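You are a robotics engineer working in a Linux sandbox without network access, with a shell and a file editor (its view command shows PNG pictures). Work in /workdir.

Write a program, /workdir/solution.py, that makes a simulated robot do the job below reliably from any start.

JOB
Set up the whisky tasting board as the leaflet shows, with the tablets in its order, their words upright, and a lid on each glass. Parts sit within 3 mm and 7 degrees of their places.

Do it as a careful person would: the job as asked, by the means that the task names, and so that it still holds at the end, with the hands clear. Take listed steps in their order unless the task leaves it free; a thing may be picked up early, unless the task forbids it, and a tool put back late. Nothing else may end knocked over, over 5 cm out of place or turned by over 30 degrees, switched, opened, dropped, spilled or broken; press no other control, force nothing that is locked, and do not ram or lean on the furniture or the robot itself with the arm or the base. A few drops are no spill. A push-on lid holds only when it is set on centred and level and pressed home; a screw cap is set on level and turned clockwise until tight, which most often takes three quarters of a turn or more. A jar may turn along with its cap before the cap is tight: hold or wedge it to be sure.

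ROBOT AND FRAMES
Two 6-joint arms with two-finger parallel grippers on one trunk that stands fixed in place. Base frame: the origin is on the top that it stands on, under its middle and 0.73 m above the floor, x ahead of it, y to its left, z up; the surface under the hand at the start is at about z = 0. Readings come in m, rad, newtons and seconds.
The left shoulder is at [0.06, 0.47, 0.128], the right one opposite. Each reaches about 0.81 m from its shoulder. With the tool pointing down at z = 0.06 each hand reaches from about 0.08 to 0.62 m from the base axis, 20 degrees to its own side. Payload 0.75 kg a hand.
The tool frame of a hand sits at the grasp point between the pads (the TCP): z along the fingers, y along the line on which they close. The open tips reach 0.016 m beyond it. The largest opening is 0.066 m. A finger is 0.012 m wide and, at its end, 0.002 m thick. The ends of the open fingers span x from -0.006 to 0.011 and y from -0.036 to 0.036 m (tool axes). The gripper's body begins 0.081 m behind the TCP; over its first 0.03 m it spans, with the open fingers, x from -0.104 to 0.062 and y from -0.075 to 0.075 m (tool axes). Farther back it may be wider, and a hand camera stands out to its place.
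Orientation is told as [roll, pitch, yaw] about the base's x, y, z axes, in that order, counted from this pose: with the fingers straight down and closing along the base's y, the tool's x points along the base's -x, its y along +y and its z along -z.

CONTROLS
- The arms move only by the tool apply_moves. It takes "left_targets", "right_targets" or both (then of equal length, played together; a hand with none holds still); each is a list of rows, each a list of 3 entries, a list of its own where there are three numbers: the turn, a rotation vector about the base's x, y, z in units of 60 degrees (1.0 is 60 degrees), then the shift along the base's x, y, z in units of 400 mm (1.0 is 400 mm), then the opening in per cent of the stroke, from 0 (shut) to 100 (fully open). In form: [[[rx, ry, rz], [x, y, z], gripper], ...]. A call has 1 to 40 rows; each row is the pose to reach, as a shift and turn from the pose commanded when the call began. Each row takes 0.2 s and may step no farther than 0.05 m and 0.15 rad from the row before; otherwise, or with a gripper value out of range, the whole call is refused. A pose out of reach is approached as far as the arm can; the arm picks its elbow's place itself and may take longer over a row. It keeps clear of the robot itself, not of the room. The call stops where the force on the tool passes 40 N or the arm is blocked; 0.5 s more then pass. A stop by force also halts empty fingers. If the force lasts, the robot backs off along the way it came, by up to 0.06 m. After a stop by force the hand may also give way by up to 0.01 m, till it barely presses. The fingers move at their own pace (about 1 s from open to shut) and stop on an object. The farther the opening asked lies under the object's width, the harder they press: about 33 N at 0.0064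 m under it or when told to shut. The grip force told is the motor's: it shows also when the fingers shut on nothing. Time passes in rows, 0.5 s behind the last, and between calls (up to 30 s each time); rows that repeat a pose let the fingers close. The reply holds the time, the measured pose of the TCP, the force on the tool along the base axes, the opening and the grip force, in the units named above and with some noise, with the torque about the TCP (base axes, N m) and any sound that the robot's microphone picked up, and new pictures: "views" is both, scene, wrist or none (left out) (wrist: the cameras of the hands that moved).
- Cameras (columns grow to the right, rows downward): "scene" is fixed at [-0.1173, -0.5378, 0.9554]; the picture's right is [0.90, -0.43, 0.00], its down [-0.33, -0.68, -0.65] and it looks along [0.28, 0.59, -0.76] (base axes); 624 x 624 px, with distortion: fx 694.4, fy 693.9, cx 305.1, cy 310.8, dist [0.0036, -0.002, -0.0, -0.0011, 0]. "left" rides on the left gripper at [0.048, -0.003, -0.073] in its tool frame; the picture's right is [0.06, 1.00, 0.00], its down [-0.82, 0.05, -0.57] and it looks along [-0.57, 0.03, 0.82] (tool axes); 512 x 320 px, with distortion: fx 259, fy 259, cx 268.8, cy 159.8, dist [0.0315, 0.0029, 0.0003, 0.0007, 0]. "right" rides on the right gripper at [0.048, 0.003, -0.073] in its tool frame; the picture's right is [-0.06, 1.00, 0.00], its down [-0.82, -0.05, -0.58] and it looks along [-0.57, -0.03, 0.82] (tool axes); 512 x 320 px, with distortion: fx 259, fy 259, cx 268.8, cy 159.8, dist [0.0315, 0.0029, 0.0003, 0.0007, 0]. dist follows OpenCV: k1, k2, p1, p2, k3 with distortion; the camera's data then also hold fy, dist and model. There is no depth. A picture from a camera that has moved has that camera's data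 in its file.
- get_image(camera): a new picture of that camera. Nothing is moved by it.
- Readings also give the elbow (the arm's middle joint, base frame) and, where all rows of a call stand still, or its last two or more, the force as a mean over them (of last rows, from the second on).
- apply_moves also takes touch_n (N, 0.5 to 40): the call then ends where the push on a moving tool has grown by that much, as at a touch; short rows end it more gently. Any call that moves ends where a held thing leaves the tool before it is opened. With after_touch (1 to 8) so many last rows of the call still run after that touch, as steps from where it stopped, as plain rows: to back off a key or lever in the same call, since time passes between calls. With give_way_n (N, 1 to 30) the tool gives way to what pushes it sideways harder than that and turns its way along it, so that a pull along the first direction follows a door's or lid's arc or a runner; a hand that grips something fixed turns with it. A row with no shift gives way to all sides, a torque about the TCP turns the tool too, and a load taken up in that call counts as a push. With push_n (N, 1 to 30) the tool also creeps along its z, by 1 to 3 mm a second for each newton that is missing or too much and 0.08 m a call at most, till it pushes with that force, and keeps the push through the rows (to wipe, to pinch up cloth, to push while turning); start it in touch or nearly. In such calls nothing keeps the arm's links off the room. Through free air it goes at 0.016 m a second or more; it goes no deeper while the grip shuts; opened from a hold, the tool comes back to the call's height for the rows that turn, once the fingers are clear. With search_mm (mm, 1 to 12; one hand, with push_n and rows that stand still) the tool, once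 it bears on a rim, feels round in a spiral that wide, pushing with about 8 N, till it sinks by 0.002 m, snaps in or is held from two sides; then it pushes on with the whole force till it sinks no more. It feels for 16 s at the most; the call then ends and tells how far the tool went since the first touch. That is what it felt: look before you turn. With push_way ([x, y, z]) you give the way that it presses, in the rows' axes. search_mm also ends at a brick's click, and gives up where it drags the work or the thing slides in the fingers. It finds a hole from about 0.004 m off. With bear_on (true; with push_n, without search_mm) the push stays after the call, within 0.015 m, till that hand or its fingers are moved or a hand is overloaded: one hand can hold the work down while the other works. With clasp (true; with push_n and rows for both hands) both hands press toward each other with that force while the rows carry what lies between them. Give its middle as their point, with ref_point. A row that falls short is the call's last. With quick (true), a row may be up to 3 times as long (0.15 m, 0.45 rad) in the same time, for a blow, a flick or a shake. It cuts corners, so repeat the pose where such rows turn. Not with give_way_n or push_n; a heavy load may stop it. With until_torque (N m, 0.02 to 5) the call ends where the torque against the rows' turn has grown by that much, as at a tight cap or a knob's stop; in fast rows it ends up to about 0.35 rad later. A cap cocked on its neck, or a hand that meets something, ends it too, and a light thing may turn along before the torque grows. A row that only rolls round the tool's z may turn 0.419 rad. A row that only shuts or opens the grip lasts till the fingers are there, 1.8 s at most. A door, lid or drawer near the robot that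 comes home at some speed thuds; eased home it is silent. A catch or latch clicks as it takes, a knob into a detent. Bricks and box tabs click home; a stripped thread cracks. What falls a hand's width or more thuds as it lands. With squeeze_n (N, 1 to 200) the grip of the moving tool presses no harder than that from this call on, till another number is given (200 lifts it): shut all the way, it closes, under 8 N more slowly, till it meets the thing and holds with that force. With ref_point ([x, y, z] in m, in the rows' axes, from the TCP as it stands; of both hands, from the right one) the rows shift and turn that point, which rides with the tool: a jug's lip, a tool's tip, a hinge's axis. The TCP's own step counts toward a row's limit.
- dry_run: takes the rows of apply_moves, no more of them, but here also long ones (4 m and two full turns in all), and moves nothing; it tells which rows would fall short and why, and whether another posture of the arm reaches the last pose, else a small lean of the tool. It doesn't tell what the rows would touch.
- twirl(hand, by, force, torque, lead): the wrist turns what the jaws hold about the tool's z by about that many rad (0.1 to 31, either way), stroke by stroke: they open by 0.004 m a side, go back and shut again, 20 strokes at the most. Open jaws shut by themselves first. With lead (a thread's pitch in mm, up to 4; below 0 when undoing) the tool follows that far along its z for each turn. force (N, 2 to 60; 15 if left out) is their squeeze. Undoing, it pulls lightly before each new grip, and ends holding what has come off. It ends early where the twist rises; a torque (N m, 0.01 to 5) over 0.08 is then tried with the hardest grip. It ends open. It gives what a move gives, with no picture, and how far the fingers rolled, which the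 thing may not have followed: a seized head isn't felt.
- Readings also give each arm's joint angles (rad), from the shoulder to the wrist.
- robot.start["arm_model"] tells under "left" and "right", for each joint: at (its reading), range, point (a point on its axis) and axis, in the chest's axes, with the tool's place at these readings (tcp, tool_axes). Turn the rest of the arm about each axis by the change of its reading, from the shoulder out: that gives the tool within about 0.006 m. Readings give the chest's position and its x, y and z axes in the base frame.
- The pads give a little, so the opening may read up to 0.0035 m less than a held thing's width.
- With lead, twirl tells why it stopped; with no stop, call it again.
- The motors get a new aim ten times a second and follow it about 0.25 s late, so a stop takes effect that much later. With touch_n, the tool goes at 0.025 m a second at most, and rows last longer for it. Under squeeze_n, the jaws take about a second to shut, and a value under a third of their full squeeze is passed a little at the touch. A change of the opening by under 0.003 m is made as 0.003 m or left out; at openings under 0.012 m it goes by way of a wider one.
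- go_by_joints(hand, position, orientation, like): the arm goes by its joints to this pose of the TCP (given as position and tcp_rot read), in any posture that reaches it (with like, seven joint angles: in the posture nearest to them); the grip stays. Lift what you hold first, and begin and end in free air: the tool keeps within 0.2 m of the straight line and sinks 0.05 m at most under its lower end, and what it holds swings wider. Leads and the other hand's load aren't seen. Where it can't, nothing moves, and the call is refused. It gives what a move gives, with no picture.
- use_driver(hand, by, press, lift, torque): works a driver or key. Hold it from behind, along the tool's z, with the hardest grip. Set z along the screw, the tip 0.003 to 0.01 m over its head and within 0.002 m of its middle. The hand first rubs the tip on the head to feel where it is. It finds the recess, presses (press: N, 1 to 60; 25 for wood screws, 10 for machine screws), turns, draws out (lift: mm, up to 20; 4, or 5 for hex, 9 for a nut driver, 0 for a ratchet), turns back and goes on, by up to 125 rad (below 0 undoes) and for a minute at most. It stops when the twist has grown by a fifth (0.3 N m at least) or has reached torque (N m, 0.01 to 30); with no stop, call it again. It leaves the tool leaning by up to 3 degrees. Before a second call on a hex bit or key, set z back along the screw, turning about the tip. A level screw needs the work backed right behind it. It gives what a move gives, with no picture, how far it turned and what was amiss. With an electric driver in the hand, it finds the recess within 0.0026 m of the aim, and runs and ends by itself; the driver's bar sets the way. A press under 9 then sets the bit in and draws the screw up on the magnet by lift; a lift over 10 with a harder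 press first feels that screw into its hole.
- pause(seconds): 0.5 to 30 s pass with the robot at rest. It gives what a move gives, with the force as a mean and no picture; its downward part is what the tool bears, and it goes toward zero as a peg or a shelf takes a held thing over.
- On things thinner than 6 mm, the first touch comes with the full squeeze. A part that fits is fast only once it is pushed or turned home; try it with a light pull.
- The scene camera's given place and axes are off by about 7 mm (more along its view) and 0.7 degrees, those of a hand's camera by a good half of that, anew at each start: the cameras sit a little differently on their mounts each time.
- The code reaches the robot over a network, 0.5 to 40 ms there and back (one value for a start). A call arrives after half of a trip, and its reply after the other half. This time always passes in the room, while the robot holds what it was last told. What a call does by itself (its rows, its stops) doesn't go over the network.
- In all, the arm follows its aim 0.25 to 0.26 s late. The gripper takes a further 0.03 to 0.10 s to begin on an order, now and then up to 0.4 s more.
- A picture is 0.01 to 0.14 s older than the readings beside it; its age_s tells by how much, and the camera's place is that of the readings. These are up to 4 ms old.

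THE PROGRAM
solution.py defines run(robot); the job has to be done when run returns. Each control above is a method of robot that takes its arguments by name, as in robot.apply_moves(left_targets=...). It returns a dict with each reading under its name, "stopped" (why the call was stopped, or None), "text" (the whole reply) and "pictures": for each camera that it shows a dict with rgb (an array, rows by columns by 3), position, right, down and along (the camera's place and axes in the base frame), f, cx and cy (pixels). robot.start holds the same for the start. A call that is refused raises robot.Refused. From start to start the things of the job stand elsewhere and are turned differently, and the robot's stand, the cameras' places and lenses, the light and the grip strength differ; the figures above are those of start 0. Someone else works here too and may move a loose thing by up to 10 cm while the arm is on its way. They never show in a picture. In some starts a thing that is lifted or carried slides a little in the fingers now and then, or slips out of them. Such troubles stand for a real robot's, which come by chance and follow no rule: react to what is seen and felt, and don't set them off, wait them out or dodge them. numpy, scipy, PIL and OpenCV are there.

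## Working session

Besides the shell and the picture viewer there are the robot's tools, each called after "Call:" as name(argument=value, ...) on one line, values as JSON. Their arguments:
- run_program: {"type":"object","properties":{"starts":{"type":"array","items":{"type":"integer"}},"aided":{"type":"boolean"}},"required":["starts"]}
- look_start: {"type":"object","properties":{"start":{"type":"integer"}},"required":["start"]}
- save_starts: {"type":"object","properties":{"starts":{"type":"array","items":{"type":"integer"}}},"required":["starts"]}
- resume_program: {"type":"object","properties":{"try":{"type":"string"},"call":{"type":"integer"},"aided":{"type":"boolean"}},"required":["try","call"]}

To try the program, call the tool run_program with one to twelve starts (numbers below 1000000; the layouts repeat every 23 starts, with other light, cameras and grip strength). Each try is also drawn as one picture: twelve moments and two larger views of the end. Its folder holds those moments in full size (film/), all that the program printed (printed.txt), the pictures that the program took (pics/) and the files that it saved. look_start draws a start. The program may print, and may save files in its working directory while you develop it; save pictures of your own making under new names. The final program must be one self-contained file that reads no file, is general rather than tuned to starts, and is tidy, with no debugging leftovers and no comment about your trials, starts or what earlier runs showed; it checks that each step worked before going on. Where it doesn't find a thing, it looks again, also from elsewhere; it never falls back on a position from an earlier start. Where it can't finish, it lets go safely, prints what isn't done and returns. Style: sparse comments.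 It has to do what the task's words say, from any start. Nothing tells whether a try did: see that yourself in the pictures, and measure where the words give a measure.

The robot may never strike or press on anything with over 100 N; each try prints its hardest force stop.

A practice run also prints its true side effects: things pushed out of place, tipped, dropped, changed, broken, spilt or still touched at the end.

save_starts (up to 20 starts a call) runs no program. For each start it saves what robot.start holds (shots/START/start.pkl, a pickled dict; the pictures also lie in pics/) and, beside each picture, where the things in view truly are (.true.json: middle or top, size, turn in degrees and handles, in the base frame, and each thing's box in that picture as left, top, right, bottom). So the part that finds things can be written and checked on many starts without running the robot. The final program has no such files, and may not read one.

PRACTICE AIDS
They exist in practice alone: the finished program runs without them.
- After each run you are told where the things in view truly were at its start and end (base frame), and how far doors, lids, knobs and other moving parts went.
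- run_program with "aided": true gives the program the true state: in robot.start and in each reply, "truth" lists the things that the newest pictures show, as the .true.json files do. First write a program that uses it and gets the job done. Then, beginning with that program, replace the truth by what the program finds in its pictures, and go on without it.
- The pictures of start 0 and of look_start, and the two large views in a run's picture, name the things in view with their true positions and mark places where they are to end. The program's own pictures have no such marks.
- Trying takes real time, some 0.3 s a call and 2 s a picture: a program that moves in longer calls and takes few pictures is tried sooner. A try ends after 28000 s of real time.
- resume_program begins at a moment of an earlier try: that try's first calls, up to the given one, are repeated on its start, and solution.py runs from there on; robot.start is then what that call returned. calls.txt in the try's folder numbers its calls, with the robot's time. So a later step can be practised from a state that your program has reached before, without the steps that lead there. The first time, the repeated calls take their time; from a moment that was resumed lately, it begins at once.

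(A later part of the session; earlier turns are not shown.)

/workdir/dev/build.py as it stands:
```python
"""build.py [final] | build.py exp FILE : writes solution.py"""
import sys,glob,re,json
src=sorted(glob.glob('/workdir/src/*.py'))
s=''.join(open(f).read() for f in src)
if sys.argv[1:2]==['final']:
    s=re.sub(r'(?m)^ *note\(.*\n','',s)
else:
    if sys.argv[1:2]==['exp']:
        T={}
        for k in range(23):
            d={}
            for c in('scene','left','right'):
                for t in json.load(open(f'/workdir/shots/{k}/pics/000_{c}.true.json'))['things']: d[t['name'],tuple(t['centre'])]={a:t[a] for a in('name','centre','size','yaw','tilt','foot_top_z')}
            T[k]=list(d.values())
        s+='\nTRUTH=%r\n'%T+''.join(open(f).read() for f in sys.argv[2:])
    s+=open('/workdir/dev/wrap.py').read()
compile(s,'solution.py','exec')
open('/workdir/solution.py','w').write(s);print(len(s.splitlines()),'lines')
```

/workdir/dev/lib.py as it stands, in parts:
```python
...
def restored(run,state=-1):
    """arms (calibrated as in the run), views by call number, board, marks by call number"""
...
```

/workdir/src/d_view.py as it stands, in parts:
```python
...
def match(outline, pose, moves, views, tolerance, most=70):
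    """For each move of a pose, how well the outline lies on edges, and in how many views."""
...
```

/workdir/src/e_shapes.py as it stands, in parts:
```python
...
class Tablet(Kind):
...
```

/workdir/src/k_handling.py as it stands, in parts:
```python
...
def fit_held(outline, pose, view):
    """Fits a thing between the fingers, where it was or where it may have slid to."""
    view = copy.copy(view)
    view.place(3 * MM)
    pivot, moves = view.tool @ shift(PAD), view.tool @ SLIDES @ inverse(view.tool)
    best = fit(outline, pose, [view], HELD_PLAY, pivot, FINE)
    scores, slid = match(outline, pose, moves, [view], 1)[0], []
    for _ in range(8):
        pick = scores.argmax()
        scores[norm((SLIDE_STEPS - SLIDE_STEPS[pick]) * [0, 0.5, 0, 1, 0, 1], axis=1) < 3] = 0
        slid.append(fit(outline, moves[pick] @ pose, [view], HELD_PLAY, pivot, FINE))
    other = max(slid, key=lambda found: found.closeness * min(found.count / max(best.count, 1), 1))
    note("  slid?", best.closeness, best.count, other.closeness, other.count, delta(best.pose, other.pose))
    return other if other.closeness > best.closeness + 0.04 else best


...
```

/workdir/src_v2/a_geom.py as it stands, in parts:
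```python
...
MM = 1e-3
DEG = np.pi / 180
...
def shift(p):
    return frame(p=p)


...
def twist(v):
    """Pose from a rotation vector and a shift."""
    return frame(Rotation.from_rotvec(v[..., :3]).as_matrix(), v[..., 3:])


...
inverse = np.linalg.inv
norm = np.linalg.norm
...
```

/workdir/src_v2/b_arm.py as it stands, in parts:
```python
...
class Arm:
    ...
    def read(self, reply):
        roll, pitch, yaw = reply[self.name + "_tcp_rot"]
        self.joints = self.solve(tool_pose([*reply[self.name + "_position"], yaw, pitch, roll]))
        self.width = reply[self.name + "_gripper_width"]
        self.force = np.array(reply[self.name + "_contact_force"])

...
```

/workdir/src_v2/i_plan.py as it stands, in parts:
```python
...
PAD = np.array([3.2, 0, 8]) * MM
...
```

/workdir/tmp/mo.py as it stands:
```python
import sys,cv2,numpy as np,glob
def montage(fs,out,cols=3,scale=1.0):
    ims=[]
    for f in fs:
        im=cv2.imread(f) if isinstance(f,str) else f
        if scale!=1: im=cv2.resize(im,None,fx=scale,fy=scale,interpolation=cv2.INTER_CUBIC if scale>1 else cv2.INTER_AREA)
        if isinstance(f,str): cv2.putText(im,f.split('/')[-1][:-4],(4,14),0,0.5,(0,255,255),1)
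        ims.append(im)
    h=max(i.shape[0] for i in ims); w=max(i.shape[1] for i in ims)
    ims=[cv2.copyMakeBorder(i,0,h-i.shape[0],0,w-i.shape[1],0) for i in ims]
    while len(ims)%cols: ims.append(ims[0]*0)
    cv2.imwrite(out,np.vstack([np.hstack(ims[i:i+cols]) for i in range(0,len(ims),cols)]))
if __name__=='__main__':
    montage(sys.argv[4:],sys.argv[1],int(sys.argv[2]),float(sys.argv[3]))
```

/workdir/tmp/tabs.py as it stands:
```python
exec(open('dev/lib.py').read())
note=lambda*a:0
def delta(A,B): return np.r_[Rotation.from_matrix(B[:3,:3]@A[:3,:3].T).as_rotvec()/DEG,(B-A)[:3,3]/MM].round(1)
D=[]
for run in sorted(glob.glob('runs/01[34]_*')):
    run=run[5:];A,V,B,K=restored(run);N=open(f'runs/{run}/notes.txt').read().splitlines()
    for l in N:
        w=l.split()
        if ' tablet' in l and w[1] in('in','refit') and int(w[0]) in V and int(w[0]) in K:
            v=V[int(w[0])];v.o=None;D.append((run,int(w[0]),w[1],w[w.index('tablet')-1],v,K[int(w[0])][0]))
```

```bash
cd /workdir && cat > tmp/t7.py <<'E'
exec(open('tmp/tabs.py').read())
rng=np.random.default_rng(0)
for run,i,what,t,v,pose in D:
    if what=='in':
        f=fit_held(Tablet.in_hand,pose,v);G1=inverse(v.tool)@f.pose
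        for _ in range(3):
            s=rng.choice([.2,.5,1]);d=np.array([0,rng.uniform(-15,15)*DEG,0,rng.uniform(-4,4)*MM,0,rng.uniform(-8,3)*MM])*s
            p0=v.tool@shift(PAD)@twist(d)@shift(-PAD)@G1
            g=fit_held(Tablet.in_hand,p0,v);e=norm((g.pose-f.pose)[:2,3])/MM
            if e>1: print(run[9:],i,'%.1f  %.2f %.2f | %d %d'%(e,f.closeness,g.closeness,f.count,g.count),delta(f.pose,p0)[[1,3,5]],delta(f.pose,g.pose))
E
python3 tmp/t7.py
```

```text
18 124 1.1  0.87 0.85 | 66 64 [-10.9   5.    3. ] [-0.8 -2.1 -0.2  1.  -0.4  1.5]
18 134 10.4  0.89 0.77 | 65 72 [-13.2   9.8   7. ] [  0.3 -10.1  -0.2  10.3   1.2  -6.2]
18 195 1.9  0.87 0.82 | 63 73 [ 6.4 -3.1 -1.2] [ -0.1  -3.8  -0.2   1.9  -0.1 -13.4]
18 206 1.7  0.88 0.87 | 63 64 [ 1.4 -1.1 -0.4] [ 0.   2.8  0.1 -1.7  0.4 -1.1]
18 206 1.4  0.88 0.85 | 63 64 [-5.7  1.9 -0.7] [-0.5  3.  -0.1 -1.3 -0.4 -2.2]
18 206 1.3  0.88 0.80 | 63 75 [-14.5   4.1  -1.2] [-1.8  5.7 -0.5  0.3 -1.2 -9.3]
3 186 4.8  0.91 0.70 | 66 67 [ 4.1 -4.3  1. ] [-0.8  6.4 -0.4 -4.8 -0.7  0.1]
3 194 2.2  0.88 0.83 | 66 71 [ 1.2 -1.3 -1.2] [-1.4  4.4 -0.6 -2.1 -0.3 -2.9]
48 131 1.6  0.92 0.80 | 66 66 [-1.1  2.3  3. ] [-1.9 -6.2 -0.6  1.5 -0.3 -3.4]
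48 131 1.9  0.92 0.80 | 66 72 [ 6.6 -2.2 -0.5] [ 1.2  8.2 -0.1 -1.8  0.4 -4.9]
48 160 2.3  0.89 0.76 | 69 71 [ 5.4 -6.  -0.3] [-0.9 -5.5  0.   2.3 -0.5 -5.5]
48 167 1.6  0.91 0.81 | 68 70 [ 2.7 -2.  -0.5] [ 0.4  3.5 -0.2 -1.6  0.1 -1.5]
48 167 2.4  0.91 0.80 | 68 75 [ 7.2 -5.7 -0.1] [ 0.7  8.4 -0.6 -2.4  0.3 -4.7]
50 84 2.2  0.90 0.74 | 67 71 [ 3.2 -3.3  1.5] [ 2.7  7.1  0.4 -2.   0.9 -3.7]
50 84 1.2  0.90 0.76 | 67 65 [-7.7  2.7  0.8] [-1.6 -5.1 -0.2  1.1 -0.4 -2.3]
50 91 2.1  0.83 0.76 | 65 71 [-9.8  3.8 -0.6] [ 2.2  6.8 -0.1 -2.   0.6 -3.5]
50 127 1.7  0.87 0.80 | 66 75 [-8.8  8.1 -0. ] [ 2.1  8.3 -0.4 -1.6  0.6 -5.4]
50 127 1.7  0.87 0.82 | 66 73 [-2.9  3.1  5. ] [ 2.1  8.4 -0.4 -1.5  0.6 -5.6]
51 82 3.2  0.89 0.72 | 66 74 [-4.7  3.4  1.1] [ 1.  10.4  0.8 -3.2 -0.3 -5. ]
51 82 2.9  0.89 0.74 | 66 76 [-5.4  4.8  2. ] [ 0.8 10.8  0.6 -2.9  0.1 -5.8]
51 121 1.4  0.88 0.83 | 66 66 [ 4.5 -0.5 -1.4] [-1.9 -6.5 -0.7  1.3 -0.3 -2.7]
51 128 1.5  0.89 0.86 | 66 66 [-0.2  0.5  0.8] [-2.5 -6.1 -0.7  1.4 -0.4 -3.1]
51 158 4.5  0.84 0.74 | 66 73 [ 4.4 -2.9  3.2] [ 0.6 11.   0.1 -4.5 -0.2 -3.6]
51 169 1.5  0.93 0.84 | 66 68 [ 4.7 -4.   1.5] [ 0.2  3.7 -0.5 -1.5  0.1 -1.8]
52 84 1.4  0.85 0.82 | 64 66 [-8.1  7.1  0.3] [ 0.1 -5.   0.1  1.4  0.1 -3.5]
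52 162 17.1  0.85 0.81 | 65 78 [-14.1  12.    8.7] [  0.4 -18.8   0.5  17.1   0.5  -5. ]
52 162 2.4  0.85 0.78 | 65 73 [-5.   4.8  0.1] [-1.3 -5.7 -0.2  2.3 -0.8 -9.3]
52 176 1.5  0.87 0.77 | 65 80 [ 2.2 -0.3 -0.3] [  0.3   8.2  -0.5  -1.4  -0.5 -10.8]
52 176 23.2  0.87 0.83 | 65 78 [-14.5   6.4   5.3] [ -2.3 -23.1  -0.2  23.1  -2.2   3.1]
53 121 1.1  0.87 0.88 | 64 64 [ 7.3 -3.6  3.1] [-1.6 -6.6 -0.4  1.1 -0.2 -2.3]
53 121 1.3  0.87 0.84 | 64 65 [-9.   8.6 -2.3] [-1.1 -6.4 -0.2  1.3 -0.2 -2.8]
53 131 1.4  0.88 0.84 | 64 66 [-5.2  1.  -1.1] [ 0.5 -6.5 -0.   1.4  0.1 -3. ]
53 164 2.1  0.90 0.77 | 62 66 [12.4 -8.7  6. ] [-0.5 -5.9 -0.   2.1 -0.1 -4.3]
54 163 3.6  0.97 0.84 | 67 71 [ 5.1 -3.3  1.2] [ 1.   9.1  0.8 -3.6  0.  -2. ]
```

```bash
cd /workdir && python3 - <<'E'
def sub(f,a,b,n=1):
    s=open(f).read();assert s.count(a)>=1,(f,a);open(f,'w').write(s.replace(a,b))
f='src/k_handling.py'
sub(f,'''    scores, slid = match(outline, pose, moves, [view], 1)[0], []
''','''    total, sight = match(outline, best.pose, moves, [view], 2)
    scores, slid = total / (sight + 0.05), []
''')
sub(f,'moves[pick] @ pose, [view]','moves[pick] @ best.pose, [view]')
E
python3 tmp/t7.py
```

```text
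18 134 10.0  0.89 0.74 | 65 69 [-13.2   9.8   7. ] [  0.9 -10.2  -0.1   9.9   1.4  -5.1]
18 195 2.3  0.87 0.73 | 63 71 [ 6.4 -3.1 -1.2] [ 0.   8.5 -0.1 -2.3  0.1 -7.9]
18 206 1.7  0.88 0.87 | 63 64 [ 1.4 -1.1 -0.4] [ 0.   2.8  0.1 -1.7  0.4 -1.1]
9 168 13.6  0.85 0.77 | 68 69 [-12.8   8.    4.5] [ -1.7 -22.1  -0.2  13.3  -2.6   0.6]
48 87 3.4  0.94 0.72 | 64 62 [-14.4   4.5   0.3] [ -2.8 -14.6  -0.4   3.4  -0.8  -6.5]
48 160 16.0  0.89 0.64 | 69 73 [ 5.4 -6.  -0.3] [  3.6 -17.2   1.4  15.9   2.2  -2.4]
48 167 1.6  0.91 0.81 | 68 70 [ 2.7 -2.  -0.5] [ 0.4  3.5 -0.2 -1.6  0.1 -1.5]
48 167 2.3  0.91 0.79 | 68 75 [ 7.2 -5.7 -0.1] [ 0.8  8.5 -0.6 -2.3  0.2 -4.8]
51 169 1.5  0.93 0.78 | 66 67 [-3.5  3.8  0.2] [-1.7 -6.3 -0.6  1.5 -0.3 -3.2]
52 133 1.5  0.84 0.87 | 63 66 [-1.2 -1.2  1.4] [ 1.2  4.2  0.7 -1.5  0.3 -3. ]
52 176 3.0  0.87 0.85 | 65 70 [-1.9 -2.3  3.9] [-0.7  5.3 -0.8 -2.9  0.9 -2.6]
52 176 3.7  0.87 0.78 | 65 63 [-14.5   6.4   5.3] [ 0.3  4.5 -0.3 -3.6 -0.6  0.5]
53 121 18.6  0.87 0.78 | 64 73 [-9.   8.6 -2.3] [ -1.  -24.3   0.2  18.5  -1.7  -5.7]
```

```bash
cd /workdir && sed -i 's/match(outline, best.pose, moves/match(outline, pose, moves/; s/moves\[pick\] @ best.pose/moves[pick] @ pose/' src/k_handling.py && python3 tmp/t7.py
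```

```text
18 134 10.3  0.89 0.76 | 65 70 [-13.2   9.8   7. ] [  0.3 -10.2  -0.3  10.2   1.2  -5.9]
18 197 3.7  0.86 0.79 | 63 75 [ 6.7 -3.3 -0.1] [ -2.3   3.4  -0.8   3.1  -2.1 -11.7]
18 206 1.7  0.88 0.87 | 63 64 [ 1.4 -1.1 -0.4] [ 0.   2.8  0.1 -1.7  0.4 -1.1]
3 194 2.2  0.88 0.83 | 66 71 [ 1.2 -1.3 -1.2] [-1.4  4.4 -0.6 -2.1 -0.3 -2.9]
50 161 1.1  0.90 0.82 | 63 56 [ 1.6 -0.2  0.8] [-1.9 -5.5  0.   1.  -0.3  6. ]
51 169 1.5  0.93 0.85 | 66 67 [-11.5   4.6   8.7] [ 0.3  3.7 -0.5 -1.5  0.1 -1.9]
52 84 1.2  0.85 0.83 | 64 66 [-8.1  7.1  0.3] [ 0.1 -5.1  0.1  1.2  0.  -3. ]
52 133 1.6  0.84 0.88 | 63 65 [ 1.7 -0.8  1.3] [ 1.2  4.   0.7 -1.6  0.4 -2.5]
52 133 1.5  0.84 0.87 | 63 65 [-1.2 -1.2  1.4] [ 1.   4.2  0.6 -1.5  0.4 -2.9]
52 162 16.6  0.85 0.79 | 65 77 [-14.1  12.    8.7] [  0.1 -18.8   0.5  16.6   0.5  -3.6]
52 162 2.5  0.85 0.78 | 65 73 [-5.   4.8  0.1] [-1.3 -5.6 -0.2  2.3 -0.8 -9.4]
52 176 21.0  0.87 0.73 | 65 67 [-14.5   6.4   5.3] [ -3.9 -32.6   0.   20.9  -2.1  12.8]
54 163 2.8  0.97 0.71 | 67 74 [0.1 2.6 3.7] [ -0.3  -6.3   0.1   2.8  -0.2 -13.1]
```

```bash
cd /workdir && sed -i 's/best.closeness + 0.04/best.closeness + 0.05/' src/k_handling.py && cat > tmp/t8.py <<'E'
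exec(open('dev/lib.py').read())
note=lambda*a:0
def delta(A,B): return np.r_[Rotation.from_matrix(B[:3,:3]@A[:3,:3].T).as_rotvec()/DEG,(B-A)[:3,3]/MM].round(1)
R={}
for run in sorted(glob.glob('runs/014_*')):
    run=run[5:];A,V,B,K=restored(run);N=open(f'runs/{run}/notes.txt').read().splitlines()
    for l in N:
        w=l.split()
        if w[1:3]==['in','hand'] and 'tablet' not in l and int(w[0]) in K:
            kind=dict(glass=Glass,lid=Lid,jug=Jug)[w[3]];v=V[int(w[0])];pose=K[int(w[0])][0];t0=time.time();f=fit_held(kind.in_hand,pose,v);d=delta(pose,f.pose)
            R.setdefault(w[3],[]).append([f.support,f.closeness,time.time()-t0])
            if norm(d[3:])>1.2: print(run,w[0],w[3],w[4],'%.2f %.2f'%(f.support,f.closeness),f.count,d)
for k,r in R.items(): print(k,len(r),np.percentile(r,[0,10,50],axis=0).T.ravel())
E
python3 tmp/t8.py
```

```text
014_start50 332 glass 0.56 0.63 0.54 62 [ 1.8 -0.  -0.  -0.1  2.4  1.7]
014_start50 342 glass 0.60 0.65 0.55 62 [ 1.3 -0.2 -0.1  0.1  1.7  1.3]
014_start51 371 glass 0.33 0.77 0.62 63 [ 1.2  0.9 -0.  -1.5  2.8  5.4]
014_start51 410 lid 0.87 0.96 0.77 49 [-1.4 -3.7 -0.1  1.3 -0.5 -2.6]
014_start51 442 lid 0.85 0.94 0.80 47 [-1.1  1.4  0.1 -1.4  0.2  1.4]
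014_start54 268 glass 0.43 0.55 0.37 107 [ 1.8 -1.8  0.2  2.7  2.2 -0.3]
glass 96 [0.49 0.75 0.86 0.34 0.6  0.73 0.1  0.12 0.13]
lid 72 [0.83 0.91 0.96 0.63 0.73 0.79 0.11 0.13 0.13]
jug 23 [0.73 0.77 0.84 0.55 0.63 0.7  0.13 0.14 0.14]
```

```bash
cd /workdir && python3 dev/build.py
```

```text
1818 lines
```

Call:
run_program(starts=[55,56,57,58,59,60,61,62,63,64])

```text
start 55: the program ran to its end; ended at 742 s after 536 calls; force stops 0; side effects: none; picture: runs/015_start55/film.png
truly, at the start (base frame, m): tasting board middle [0.359, 0.205, 0.012], turned -89.0 degrees; nosing glass middle [0.331, 0.457, 0.028], turned -113.0 degrees; nosing lid middle [0.199, 0.217, 0.013], turned 76.0 degrees; yellow tablet middle [0.263, 0.32, 0.027], turned -90.0 degrees; nosing glass middle [0.385, 0.49, 0.063], turned 128.0 degrees; nosing lid middle [0.127, 0.26, 0.013], turned 84.0 degrees; red tablet middle [0.263, 0.25, 0.027], turned -90.0 degrees; nosing glass middle [0.49, -0.064, 0.063], turned -4.0 degrees; nosing lid middle [0.477, 0.141, 0.013], turned 163.0 degrees; blue tablet middle [0.263, 0.39, 0.027], turned -90.0 degrees; little jug middle [0.31, -0.069, 0.034], turned -20.0 degrees; perished seal middle [0.458, -0.44, 0.004], turned 90.0 degrees; new seal middle [0.328, -0.44, 0.004], turned 90.0 degrees; optic top middle [0.458, -0.36, 0.01], turned 90.0 degrees; sight glass middle [0.458, -0.28, 0.026], turned 90.0 degrees; optic leaflet middle [0.627, -0.32, 0.133], turned -90.0 degrees
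truly, at the end (base frame, m): tasting board middle [0.359, 0.205, 0.012], turned -89.0 degrees; nosing glass middle [0.375, 0.331, 0.077], turned -46.0 degrees; nosing lid middle [0.377, 0.171, 0.145], turned 76.0 degrees; yellow tablet middle [0.317, 0.33, 0.031], turned -90.0 degrees; nosing glass middle [0.376, 0.17, 0.077], turned 128.0 degrees; nosing lid middle [0.375, 0.25, 0.145], turned 83.0 degrees; red tablet middle [0.318, 0.25, 0.031], turned -89.0 degrees; nosing glass middle [0.376, 0.251, 0.077], turned -1.0 degrees; nosing lid middle [0.376, 0.331, 0.145], turned 165.0 degrees; blue tablet middle [0.319, 0.169, 0.031], turned -89.0 degrees; little jug middle [0.362, 0.071, 0.048], turned -87.0 degrees; new seal middle [0.328, -0.44, 0.004], turned 90.0 degrees; perished seal middle [0.458, -0.44, 0.004], turned 90.0 degrees; optic top middle [0.458, -0.36, 0.01], turned 90.0 degrees; sight glass middle [0.458, -0.28, 0.026], turned 90.0 degrees; optic leaflet middle [0.627, -0.32, 0.133], turned -90.0 degrees

start 56: the program ran to its end; ended at 740 s after 525 calls; force stops 0; side effects: none; picture: runs/015_start56/film.png
truly, at the start (base frame, m): tasting board middle [0.41, 0.158, 0.012], turned -94.0 degrees; nosing glass middle [0.2, 0.31, 0.063], turned -53.0 degrees; nosing lid middle [0.218, 0.011, 0.013], turned 37.0 degrees; yellow tablet middle [0.263, 0.27, 0.027], turned -90.0 degrees; nosing glass middle [0.459, 0.412, 0.063], turned -155.0 degrees; nosing lid middle [0.168, 0.169, 0.013], turned 4.0 degrees; red tablet middle [0.263, 0.2, 0.027], turned -90.0 degrees; nosing glass middle [0.436, -0.07, 0.063], turned -69.0 degrees; nosing lid middle [0.107, -0.039, 0.013], turned -102.0 degrees; blue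 tablet middle [0.263, 0.34, 0.027], turned -90.0 degrees; little jug middle [0.289, -0.126, 0.034], turned -1.0 degrees; scrap tray middle [0.328, -0.235, 0.011], turned -90.0 degrees; tasting board leaflet middle [0.607, 0.107, 0.133], turned -90.0 degrees; corked nut middle [0.458, -0.26, 0.021], turned 90.0 degrees; sight glass middle [0.458, -0.33, 0.026], turned 90.0 degrees
truly, at the end (base frame, m): tasting board middle [0.41, 0.158, 0.012], turned -94.0 degrees; nosing glass middle [0.431, 0.203, 0.077], turned -87.0 degrees; nosing lid middle [0.431, 0.202, 0.145], turned 35.0 degrees; yellow tablet middle [0.38, 0.285, 0.031], turned -94.0 degrees; nosing glass middle [0.425, 0.123, 0.077], turned -158.0 degrees; nosing lid middle [0.425, 0.123, 0.145], turned 0.0 degrees; red tablet middle [0.373, 0.205, 0.031], turned -94.0 degrees; nosing glass middle [0.437, 0.282, 0.077], turned -75.0 degrees; nosing lid middle [0.438, 0.283, 0.145], turned -107.0 degrees; blue tablet middle [0.368, 0.126, 0.031], turned -94.0 degrees; little jug middle [0.4, 0.025, 0.048], turned -92.0 degrees; new seal middle [0.328, -0.49, 0.004], turned 90.0 degrees; optic top middle [0.458, -0.41, 0.01], turned 90.0 degrees; sight glass middle [0.458, -0.33, 0.026], turned 90.0 degrees; perished seal middle [0.458, -0.49, 0.004], turned 90.0 degrees; scrap tray middle [0.328, -0.235, 0.011], turned -90.0 degrees

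start 57: the program ran to its end; ended at 720 s after 498 calls; force stops 0; side effects: none; picture: runs/015_start57/film.png
truly, at the start (base frame, m): tasting board middle [0.36, 0.113, 0.012], turned -89.0 degrees; nosing glass middle [0.365, 0.364, 0.063], turned -62.0 degrees; nosing lid middle [0.053, 0.26, 0.013], turned 124.0 degrees; yellow tablet middle [0.213, 0.27, 0.027], turned -90.0 degrees; nosing glass middle [0.376, 0.489, 0.063], turned 169.0 degrees; nosing lid middle [0.246, 0.11, 0.013], turned 163.0 degrees; red tablet middle [0.213, 0.2, 0.027], turned -90.0 degrees; nosing glass middle [0.494, -0.112, 0.063], turned -176.0 degrees; nosing lid middle [0.126, 0.039, 0.013], turned 95.0 degrees; blue tablet middle [0.213, 0.34, 0.027], turned -90.0 degrees; little jug middle [0.2, -0.057, 0.034], turned -21.0 degrees; perished seal middle [0.408, -0.49, 0.004], turned 90.0 degrees; optic top middle [0.408, -0.41, 0.01], turned 90.0 degrees; sight glass middle [0.408, -0.33, 0.026], turned 90.0 degrees; new seal middle [0.278, -0.49, 0.004], turned 90.0 degrees; optic leaflet middle [0.577, -0.37, 0.133], turned -90.0 degrees
truly, at the end (base frame, m): tasting board middle [0.36, 0.113, 0.012], turned -89.0 degrees; nosing glass middle [0.378, 0.078, 0.077], turned -61.0 degrees; nosing lid middle [0.377, 0.238, 0.145], turned 125.0 degrees; yellow tablet middle [0.318, 0.237, 0.031], turned -90.0 degrees; nosing glass middle [0.378, 0.158, 0.077], turned 171.0 degrees; nosing lid middle [0.378, 0.079, 0.145], turned 164.0 degrees; red tablet middle [0.32, 0.156, 0.031], turned -89.0 degrees; nosing glass middle [0.376, 0.237, 0.077], turned -160.0 degrees; nosing lid middle [0.378, 0.158, 0.145], turned 100.0 degrees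; blue tablet middle [0.321, 0.077, 0.031], turned -89.0 degrees; little jug middle [0.362, -0.021, 0.048], turned -89.0 degrees; optic top middle [0.408, -0.41, 0.01], turned 90.0 degrees; sight glass middle [0.408, -0.33, 0.026], turned 90.0 degrees; new seal middle [0.278, -0.49, 0.004], turned 90.0 degrees; perished seal middle [0.408, -0.49, 0.004], turned 90.0 degrees; optic leaflet middle [0.577, -0.37, 0.133], turned -90.0 degrees

start 58: the program ran to its end; ended at 643 s after 464 calls; force stops 0; side effects: none; picture: runs/015_start58/film.png
truly, at the start (base frame, m): tasting board middle [0.416, 0.213, 0.012], turned -93.0 degrees; nosing glass middle [0.509, 0.483, 0.063], turned -1.0 degrees; nosing lid middle [0.25, 0.172, 0.013], turned 146.0 degrees; yellow tablet middle [0.263, 0.32, 0.027], turned -90.0 degrees; nosing glass middle [0.36, 0.477, 0.063], turned 150.0 degrees; nosing lid middle [0.123, 0.08, 0.013], turned -164.0 degrees; red tablet middle [0.263, 0.25, 0.027], turned -90.0 degrees; nosing glass middle [0.445, -0.095, 0.063], turned 89.0 degrees; nosing lid middle [0.166, 0.274, 0.013], turned 140.0 degrees; blue tablet middle [0.263, 0.39, 0.027], turned -90.0 degrees; little jug middle [0.335, -0.019, 0.034], turned 5.0 degrees; perished seal middle [0.458, -0.44, 0.004], turned 90.0 degrees; new seal middle [0.328, -0.44, 0.004], turned 90.0 degrees; optic top middle [0.458, -0.36, 0.01], turned 90.0 degrees; sight glass middle [0.458, -0.28, 0.026], turned 90.0 degrees; optic leaflet middle [0.627, -0.32, 0.133], turned -90.0 degrees
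truly, at the end (base frame, m): tasting board middle [0.415, 0.213, 0.012], turned -93.0 degrees; nosing glass middle [0.434, 0.258, 0.077], turned -4.0 degrees; nosing lid middle [0.434, 0.258, 0.145], turned 148.0 degrees; yellow tablet middle [0.381, 0.339, 0.031], turned -93.0 degrees; nosing glass middle [0.43, 0.176, 0.077], turned 147.0 degrees; nosing lid middle [0.431, 0.176, 0.145], turned -164.0 degrees; red tablet middle [0.376, 0.259, 0.031], turned -93.0 degrees; nosing glass middle [0.439, 0.338, 0.077], turned 87.0 degrees; nosing lid middle [0.438, 0.338, 0.145], turned 147.0 degrees; blue tablet middle [0.373, 0.18, 0.031], turned -93.0 degrees; little jug middle [0.409, 0.079, 0.048], turned -91.0 degrees; new seal middle [0.328, -0.44, 0.004], turned 90.0 degrees; perished seal middle [0.458, -0.44, 0.004], turned 90.0 degrees; optic top middle [0.458, -0.36, 0.01], turned 90.0 degrees; sight glass middle [0.458, -0.28, 0.026], turned 90.0 degrees; optic leaflet middle [0.627, -0.32, 0.133], turned -90.0 degrees

start 59: the program ran to its end; ended at 679 s after 401 calls; force stops 0; side effects: none; picture: runs/015_start59/film.png
truly, at the start (base frame, m): tasting board middle [0.373, 0.202, 0.012], turned -87.0 degrees; nosing glass middle [0.565, 0.449, 0.063], turned -18.0 degrees; nosing lid middle [0.269, -0.069, 0.013], turned -109.0 degrees; yellow tablet middle [0.213, 0.27, 0.027], turned -90.0 degrees; nosing glass middle [0.439, 0.517, 0.063], turned -164.0 degrees; nosing lid middle [0.085, 0.226, 0.013], turned 170.0 degrees; red tablet middle [0.213, 0.2, 0.027], turned -90.0 degrees; nosing glass middle [0.382, -0.115, 0.063], turned -171.0 degrees; nosing lid middle [0.177, -0.068, 0.013], turned -92.0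 degrees; blue tablet middle [0.213, 0.34, 0.027], turned -90.0 degrees; little jug middle [0.141, 0.076, 0.034], turned -25.0 degrees; scrap tray middle [0.278, -0.235, 0.011], turned -90.0 degrees; tasting board leaflet middle [0.56, 0.177, 0.133], turned -93.0 degrees; corked nut middle [0.408, -0.26, 0.021], turned 90.0 degrees; sight glass middle [0.408, -0.33, 0.026], turned 90.0 degrees
truly, at the end (base frame, m): tasting board middle [0.373, 0.202, 0.012], turned -87.0 degrees; nosing glass middle [0.565, 0.449, 0.063], turned -18.0 degrees; nosing lid middle [0.269, -0.069, 0.013], turned -109.0 degrees; yellow tablet middle [0.326, 0.325, 0.031], turned -87.0 degrees; nosing glass middle [0.394, 0.168, 0.077], turned -161.0 degrees; nosing lid middle [0.085, 0.226, 0.013], turned 170.0 degrees; red tablet middle [0.331, 0.245, 0.031], turned -87.0 degrees; nosing glass middle [0.389, 0.248, 0.077], turned -169.0 degrees; nosing lid middle [0.177, -0.068, 0.013], turned -92.0 degrees; blue tablet middle [0.335, 0.165, 0.031], turned -87.0 degrees; little jug middle [0.141, 0.076, 0.034], turned -25.0 degrees; optic top middle [0.408, -0.41, 0.01], turned 90.0 degrees; sight glass middle [0.408, -0.33, 0.026], turned 90.0 degrees; new seal middle [0.278, -0.49, 0.004], turned 90.0 degrees; perished seal middle [0.408, -0.49, 0.004], turned 90.0 degrees; corked nut middle [0.408, -0.26, 0.021], turned 90.0 degrees

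start 60: the program ran to its end; ended at 750 s after 528 calls; force stops 0; side effects: none; picture: runs/015_start60/film.png
truly, at the start (base frame, m): tasting board middle [0.286, 0.153, 0.012], turned 76.0 degrees; nosing glass middle [0.321, 0.458, 0.063], turned 126.0 degrees; nosing lid middle [0.353, -0.068, 0.013], turned 4.0 degrees; yellow tablet middle [0.163, 0.27, 0.027], turned -90.0 degrees; nosing glass middle [0.055, 0.284, 0.063], turned 61.0 degrees; nosing lid middle [0.127, -0.146, 0.013], turned -51.0 degrees; red tablet middle [0.163, 0.2, 0.027], turned -90.0 degrees; nosing glass middle [0.434, -0.108, 0.063], turned -162.0 degrees; nosing lid middle [0.061, 0.116, 0.013], turned 148.0 degrees; blue tablet middle [0.163, 0.34, 0.027], turned -90.0 degrees; little jug middle [0.242, -0.089, 0.034], turned 130.0 degrees; tasting board leaflet middle [0.502, 0.167, 0.133], turned -88.0 degrees; scrap tray middle [0.228, -0.235, 0.011], turned -90.0 degrees; corked nut middle [0.358, -0.26, 0.021], turned 90.0 degrees; sight glass middle [0.358, -0.33, 0.026], turned 90.0 degrees
truly, at the end (base frame, m): tasting board middle [0.286, 0.153, 0.012], turned 76.0 degrees; nosing glass middle [0.236, 0.038, 0.077], turned 129.0 degrees; nosing lid middle [0.275, 0.191, 0.145], turned 5.0 degrees; yellow tablet middle [0.294, 0.022, 0.031], turned -104.0 degrees; nosing glass middle [0.276, 0.191, 0.077], turned 122.0 degrees; nosing lid middle [0.256, 0.115, 0.145], turned -64.0 degrees; red tablet middle [0.313, 0.1, 0.031], turned -105.0 degrees; nosing glass middle [0.256, 0.114, 0.077], turned -145.0 degrees; nosing lid middle [0.236, 0.038, 0.145], turned 150.0 degrees; blue tablet middle [0.333, 0.177, 0.031], turned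 76.0 degrees; little jug middle [0.317, 0.283, 0.048], turned 76.0 degrees; optic top middle [0.358, -0.41, 0.01], turned 90.0 degrees; sight glass middle [0.358, -0.33, 0.026], turned 90.0 degrees; optic leaflet middle [0.527, -0.37, 0.133], turned -90.0 degrees; perished seal middle [0.358, -0.49, 0.004], turned 90.0 degrees; new seal middle [0.228, -0.49, 0.004], turned 90.0 degrees

start 61: the program ran to its end; ended at 601 s after 439 calls; force stops 0; side effects: none; picture: runs/015_start61/film.png
truly, at the start (base frame, m): tasting board middle [0.364, 0.255, 0.012], turned -89.0 degrees; nosing glass middle [0.131, 0.338, 0.063], turned 22.0 degrees; nosing lid middle [0.073, 0.113, 0.013], turned 104.0 degrees; yellow tablet middle [0.213, 0.32, 0.027], turned -90.0 degrees; nosing glass middle [0.331, 0.487, 0.063], turned -136.0 degrees; nosing lid middle [0.2, 0.149, 0.013], turned -166.0 degrees; red tablet middle [0.213, 0.25, 0.027], turned -90.0 degrees; nosing glass middle [0.38, 0.006, 0.063], turned -69.0 degrees; nosing lid middle [0.179, 0.068, 0.013], turned -5.0 degrees; blue tablet middle [0.213, 0.39, 0.027], turned -90.0 degrees; little jug middle [0.239, -0.068, 0.034], turned 51.0 degrees; scrap tray middle [0.278, -0.185, 0.011], turned -90.0 degrees; corked nut middle [0.408, -0.21, 0.021], turned 90.0 degrees; sight glass middle [0.408, -0.28, 0.026], turned 90.0 degrees; tasting board leaflet middle [0.558, 0.24, 0.133], turned -85.0 degrees; optic top middle [0.408, -0.36, 0.01], turned 90.0 degrees
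truly, at the end (base frame, m): tasting board middle [0.364, 0.255, 0.012], turned -89.0 degrees; nosing glass middle [0.38, 0.38, 0.077], turned 68.0 degrees; nosing lid middle [0.38, 0.302, 0.145], turned 105.0 degrees; yellow tablet middle [0.323, 0.38, 0.031], turned -89.0 degrees; nosing glass middle [0.381, 0.22, 0.077], turned -136.0 degrees; nosing lid middle [0.38, 0.38, 0.145], turned -166.0 degrees; red tablet middle [0.323, 0.3, 0.031], turned -89.0 degrees; nosing glass middle [0.381, 0.301, 0.077], turned -70.0 degrees; nosing lid middle [0.381, 0.22, 0.145], turned -5.0 degrees; blue tablet middle [0.324, 0.219, 0.031], turned -89.0 degrees; little jug middle [0.365, 0.122, 0.048], turned -88.0 degrees; new seal middle [0.278, -0.44, 0.004], turned 90.0 degrees; perished seal middle [0.408, -0.44, 0.004], turned 90.0 degrees; optic top middle [0.408, -0.36, 0.01], turned 90.0 degrees; sight glass middle [0.408, -0.28, 0.026], turned 90.0 degrees; optic leaflet middle [0.577, -0.32, 0.133], turned -90.0 degrees

start 62: the program ran to its end; ended at 871 s after 506 calls; force stops 1, the hardest at 47 N; side effects: none; picture: runs/015_start62/film.png
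truly, at the start (base frame, m): tasting board middle [0.384, 0.223, 0.012], turned -104.0 degrees; nosing glass middle [0.296, 0.508, 0.063], turned 75.0 degrees; nosing lid middle [0.343, -0.013, 0.013], turned 93.0 degrees; yellow tablet middle [0.263, 0.32, 0.027], turned -90.0 degrees; nosing glass middle [0.44, 0.456, 0.063], turned -42.0 degrees; nosing lid middle [0.117, 0.347, 0.013], turned 130.0 degrees; red tablet middle [0.263, 0.25, 0.027], turned -90.0 degrees; nosing glass middle [0.445, -0.054, 0.063], turned -40.0 degrees; nosing lid middle [0.141, 0.061, 0.013], turned -171.0 degrees; blue tablet middle [0.263, 0.39, 0.027], turned -90.0 degrees; little jug middle [0.163, -0.058, 0.034], turned 166.0 degrees; perished seal middle [0.458, -0.44, 0.004], turned 90.0 degrees; new seal middle [0.328, -0.44, 0.004], turned 90.0 degrees; optic top middle [0.458, -0.36, 0.01], turned 90.0 degrees; sight glass middle [0.458, -0.28, 0.026], turned 90.0 degrees; optic leaflet middle [0.627, -0.32, 0.133], turned -90.0 degrees
truly, at the end (base frame, m): tasting board middle [0.384, 0.223, 0.012], turned -104.0 degrees; nosing glass middle [0.411, 0.262, 0.077], turned 77.0 degrees; nosing lid middle [0.412, 0.262, 0.145], turned 92.0 degrees; yellow tablet middle [0.374, 0.354, 0.031], turned -105.0 degrees; nosing glass middle [0.392, 0.185, 0.077], turned -41.0 degrees; nosing lid middle [0.117, 0.347, 0.013], turned 131.0 degrees; red tablet middle [0.356, 0.277, 0.031], turned -104.0 degrees; nosing glass middle [0.43, 0.341, 0.077], turned -39.0 degrees; nosing lid middle [0.392, 0.186, 0.145], turned -168.0 degrees; blue tablet middle [0.336, 0.198, 0.031], turned -104.0 degrees; little jug middle [0.163, -0.058, 0.034], turned 166.0 degrees; new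 seal middle [0.328, -0.44, 0.004], turned 90.0 degrees; perished seal middle [0.458, -0.44, 0.004], turned 90.0 degrees; optic top middle [0.458, -0.36, 0.01], turned 90.0 degrees; sight glass middle [0.458, -0.28, 0.026], turned 90.0 degrees; optic leaflet middle [0.627, -0.32, 0.133], turned -90.0 degrees

start 63: the program ran to its end; ended at 793 s after 630 calls; force stops 0; side effects: none; picture: runs/015_start63/film.png
truly, at the start (base frame, m): tasting board middle [0.369, 0.168, 0.012], turned -77.0 degrees; nosing glass middle [0.453, 0.451, 0.063], turned 151.0 degrees; nosing lid middle [0.097, 0.163, 0.013], turned 153.0 degrees; yellow tablet middle [0.213, 0.27, 0.027], turned -90.0 degrees; nosing glass middle [0.276, 0.443, 0.063], turned -74.0 degrees; nosing lid middle [0.141, -0.108, 0.013], turned -108.0 degrees; red tablet middle [0.213, 0.2, 0.027], turned -90.0 degrees; nosing glass middle [0.333, -0.089, 0.063], turned -56.0 degrees; nosing lid middle [0.118, 0.028, 0.013], turned -151.0 degrees; blue tablet middle [0.213, 0.34, 0.027], turned -90.0 degrees; little jug middle [0.404, -0.177, 0.034], turned -13.0 degrees; perished seal middle [0.408, -0.49, 0.004], turned 90.0 degrees; optic top middle [0.408, -0.41, 0.01], turned 90.0 degrees; sight glass middle [0.408, -0.33, 0.026], turned 90.0 degrees; new seal middle [0.278, -0.49, 0.004], turned 90.0 degrees; optic leaflet middle [0.577, -0.37, 0.133], turned -90.0 degrees
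truly, at the end (base frame, m): tasting board middle [0.369, 0.168, 0.012], turned -77.0 degrees; nosing glass middle [0.376, 0.217, 0.077], turned 153.0 degrees; nosing lid middle [0.395, 0.138, 0.145], turned 149.0 degrees; yellow tablet middle [0.302, 0.28, 0.031], turned -77.0 degrees; nosing glass middle [0.394, 0.138, 0.077], turned -75.0 degrees; nosing lid middle [0.358, 0.295, 0.145], turned -109.0 degrees; red tablet middle [0.32, 0.202, 0.031], turned -77.0 degrees; nosing glass middle [0.358, 0.294, 0.077], turned -53.0 degrees; nosing lid middle [0.378, 0.217, 0.145], turned -153.0 degrees; blue tablet middle [0.338, 0.126, 0.031], turned -77.0 degrees; little jug middle [0.4, 0.039, 0.048], turned -73.0 degrees; optic top middle [0.408, -0.41, 0.01], turned 90.0 degrees; sight glass middle [0.408, -0.33, 0.026], turned 90.0 degrees; new seal middle [0.278, -0.49, 0.004], turned 90.0 degrees; perished seal middle [0.408, -0.49, 0.004], turned 90.0 degrees; optic leaflet middle [0.577, -0.37, 0.133], turned -90.0 degrees

start 64: the program ran to its end; ended at 750 s after 522 calls; force stops 0; side effects: none; picture: runs/015_start64/film.png
truly, at the start (base frame, m): tasting board middle [0.35, 0.134, 0.012], turned 96.0 degrees; nosing glass middle [0.294, 0.365, 0.063], turned 30.0 degrees; nosing lid middle [0.073, 0.228, 0.013], turned -112.0 degrees; yellow tablet middle [0.213, 0.27, 0.027], turned -90.0 degrees; nosing glass middle [0.41, 0.412, 0.063], turned 41.0 degrees; nosing lid middle [0.382, -0.175, 0.013], turned 34.0 degrees; red tablet middle [0.213, 0.2, 0.027], turned -90.0 degrees; nosing glass middle [0.171, 0.111, 0.063], turned -157.0 degrees; nosing lid middle [0.117, -0.094, 0.013], turned 137.0 degrees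; blue tablet middle [0.213, 0.34, 0.027], turned -90.0 degrees; little jug middle [0.28, -0.104, 0.034], turned 119.0 degrees; perished seal middle [0.408, -0.49, 0.004], turned 90.0 degrees; optic top middle [0.408, -0.41, 0.01], turned 90.0 degrees; sight glass middle [0.408, -0.33, 0.026], turned 90.0 degrees; optic leaflet middle [0.577, -0.37, 0.133], turned -90.0 degrees; corked nut middle [0.408, -0.26, 0.021], turned 90.0 degrees
truly, at the end (base frame, m): tasting board middle [0.351, 0.133, 0.012], turned 96.0 degrees; nosing glass middle [0.329, 0.167, 0.077], turned 21.0 degrees; nosing lid middle [0.346, 0.007, 0.145], turned -137.0 degrees; yellow tablet middle [0.405, 0.014, 0.031], turned 97.0 degrees; nosing glass middle [0.338, 0.088, 0.077], turned 36.0 degrees; nosing lid middle [0.328, 0.167, 0.145], turned 41.0 degrees; red tablet middle [0.396, 0.093, 0.031], turned 96.0 degrees; nosing glass middle [0.346, 0.007, 0.077], turned -151.0 degrees; nosing lid middle [0.338, 0.088, 0.145], turned 143.0 degrees; blue tablet middle [0.387, 0.172, 0.031], turned -83.0 degrees; little jug middle [0.336, 0.266, 0.048], turned 96.0 degrees; optic top middle [0.408, -0.41, 0.01], turned 90.0 degrees; sight glass middle [0.408, -0.33, 0.026], turned 90.0 degrees; new seal middle [0.278, -0.49, 0.004], turned 90.0 degrees; perished seal middle [0.408, -0.49, 0.004], turned 90.0 degrees; optic leaflet middle [0.577, -0.37, 0.133], turned -90.0 degrees
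```

```bash
cd /workdir; python3 dev/sum.py 015
```

```text
015_start55 68:yel v-1 107:red v-2 143:blu v-0 179:gla v-0 220:gla~R v-0 248:gla v1 290:gla~ <302 slid 4deg 7mm s0.64> v2 322:gla v-0 362:lid v-1 395:lid v-2 430:lid v-0 461:jug~R v2 498:jug v1
015_start56 68:yel v-1 108:red v-1 152:blu v-0 197:gla v-0 235:gla v-0 282:gla~R v-0 319:gla v0 353:lid v-1 387:lid v0 418:lid v-1 451:jug~R v2 483:jug v1
015_start57 68:yel v-1 111:red v-1 153:blu v0 198:gla v-0 233:gla <268 slid 1deg 4mm s0.89> v-4 271:gla~R <280 refit 0mm s0.46> v-0 307:gla v0 340:lid v-0 371:lid v-1 405:lid v-0 441:jugR <444 refit 1mm s0.26> 
   [444 TROUBLE the jug is not where it was] 459:jugR v1
015_start58 68:yel v-0 112:red v-1 150:blu v-1 185:gla v-0 221:gla v-0 258:gla~R v1 285:gla v-0 319:lid v1 348:lid v-1 383:lid v-1 417:jug v1
015_start59 67:yel v-0 105:red v-2 143:blu v-1 183:gla v0 221:gla~R 
   [229 TROUBLE the fingers don't get round the glass] 
   [243 STOPPED right stopped in row 25 (right hand): the arm was blocked; the commanded pose is now the measured one] 247:gla~R v-1 289:gla v0 
   [329 TROUBLE no way to bring the glass 1] 
   [344 TROUBLE no way to bring the glass 1] 
   [358 TROUBLE no way to bring the glass 1] 
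   [372 TROUBLE no way to bring the glass 1] 
   [386 TROUBLE no way to bring the glass 1]
015_start60 67:yel v-0 102:red v-2 150:blu <165 slid 1deg 4mm s0.98> v-2 191:gla v-0 227:glaR v-0 265:gla v-1 300:lid v-1 342:lid~R <372 slid 18deg 4mm s0.94> <379 slid 16deg 4mm s0.94> v-3 382:lid v-2 419:lid~R v1 <454 refit 7mm s0.99> 454:lid v-2 489:jug v2
015_start61 68:yel v-3 106:red v-2 148:blu <163 slid 1deg 6mm s1.00> v-1 186:gla v-0 224:gla v0 264:gla v-0 299:lid v-1 331:lid v-0 369:lid v1 402:jug v2
015_start62 67:yel v-1 104:red v-2 141:blu v-1 182:gla v0 213:gla v-0 245:gla <252 refit 2mm s0.44> 
   [252 TROUBLE the glass is not where it was] 269:gla v1 303:lid v-0 334:lid v0 365:lid 
   [372 TROUBLE the fingers don't get round the lid] 387:lid 
   [397 TROUBLE the fingers don't get round the lid] 410:lid 
   [423 TROUBLE the fingers don't get round the lid] 438:lid 
   [455 TROUBLE the fingers don't get round the lid] 470:lid 
   [490 STOPPED left stopped in row 1 (left hand): the force on the tool passed its limit at 47 N (the readings are from after the stop); the commanded po] 
   [490 TROUBLE the left hand was stopped]
015_start63 68:yel v-1 111:red v-2 150:blu v-1 189:gla v0 226:gla <241 slid 18deg 30mm s0.35> <249 slid 1deg 4mm s0.34> <257 slid 16deg 28mm s0.42> v9 <265 slid 3deg 8mm s0.53> v8 v8 v8 v8 v8 
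   [368 TROUBLE the glass does not go home] v1 401:gla v0 445:gla v1 485:lid v0 518:lid v0 556:lid v-1 588:jugR v2
015_start64 69:yel v0 107:red v-1 147:gla~ v1 175:blu <190 slid 4deg 5mm s0.96> <198 slid 7deg 7mm s0.98> v4 v4 238:gla v1 277:gla v0 312:gla v0 345:lid v1 375:lid v-0 416:lid~R v0 <447 refit 6mm s1.00> 447:lid v-1 484:jug v2
```

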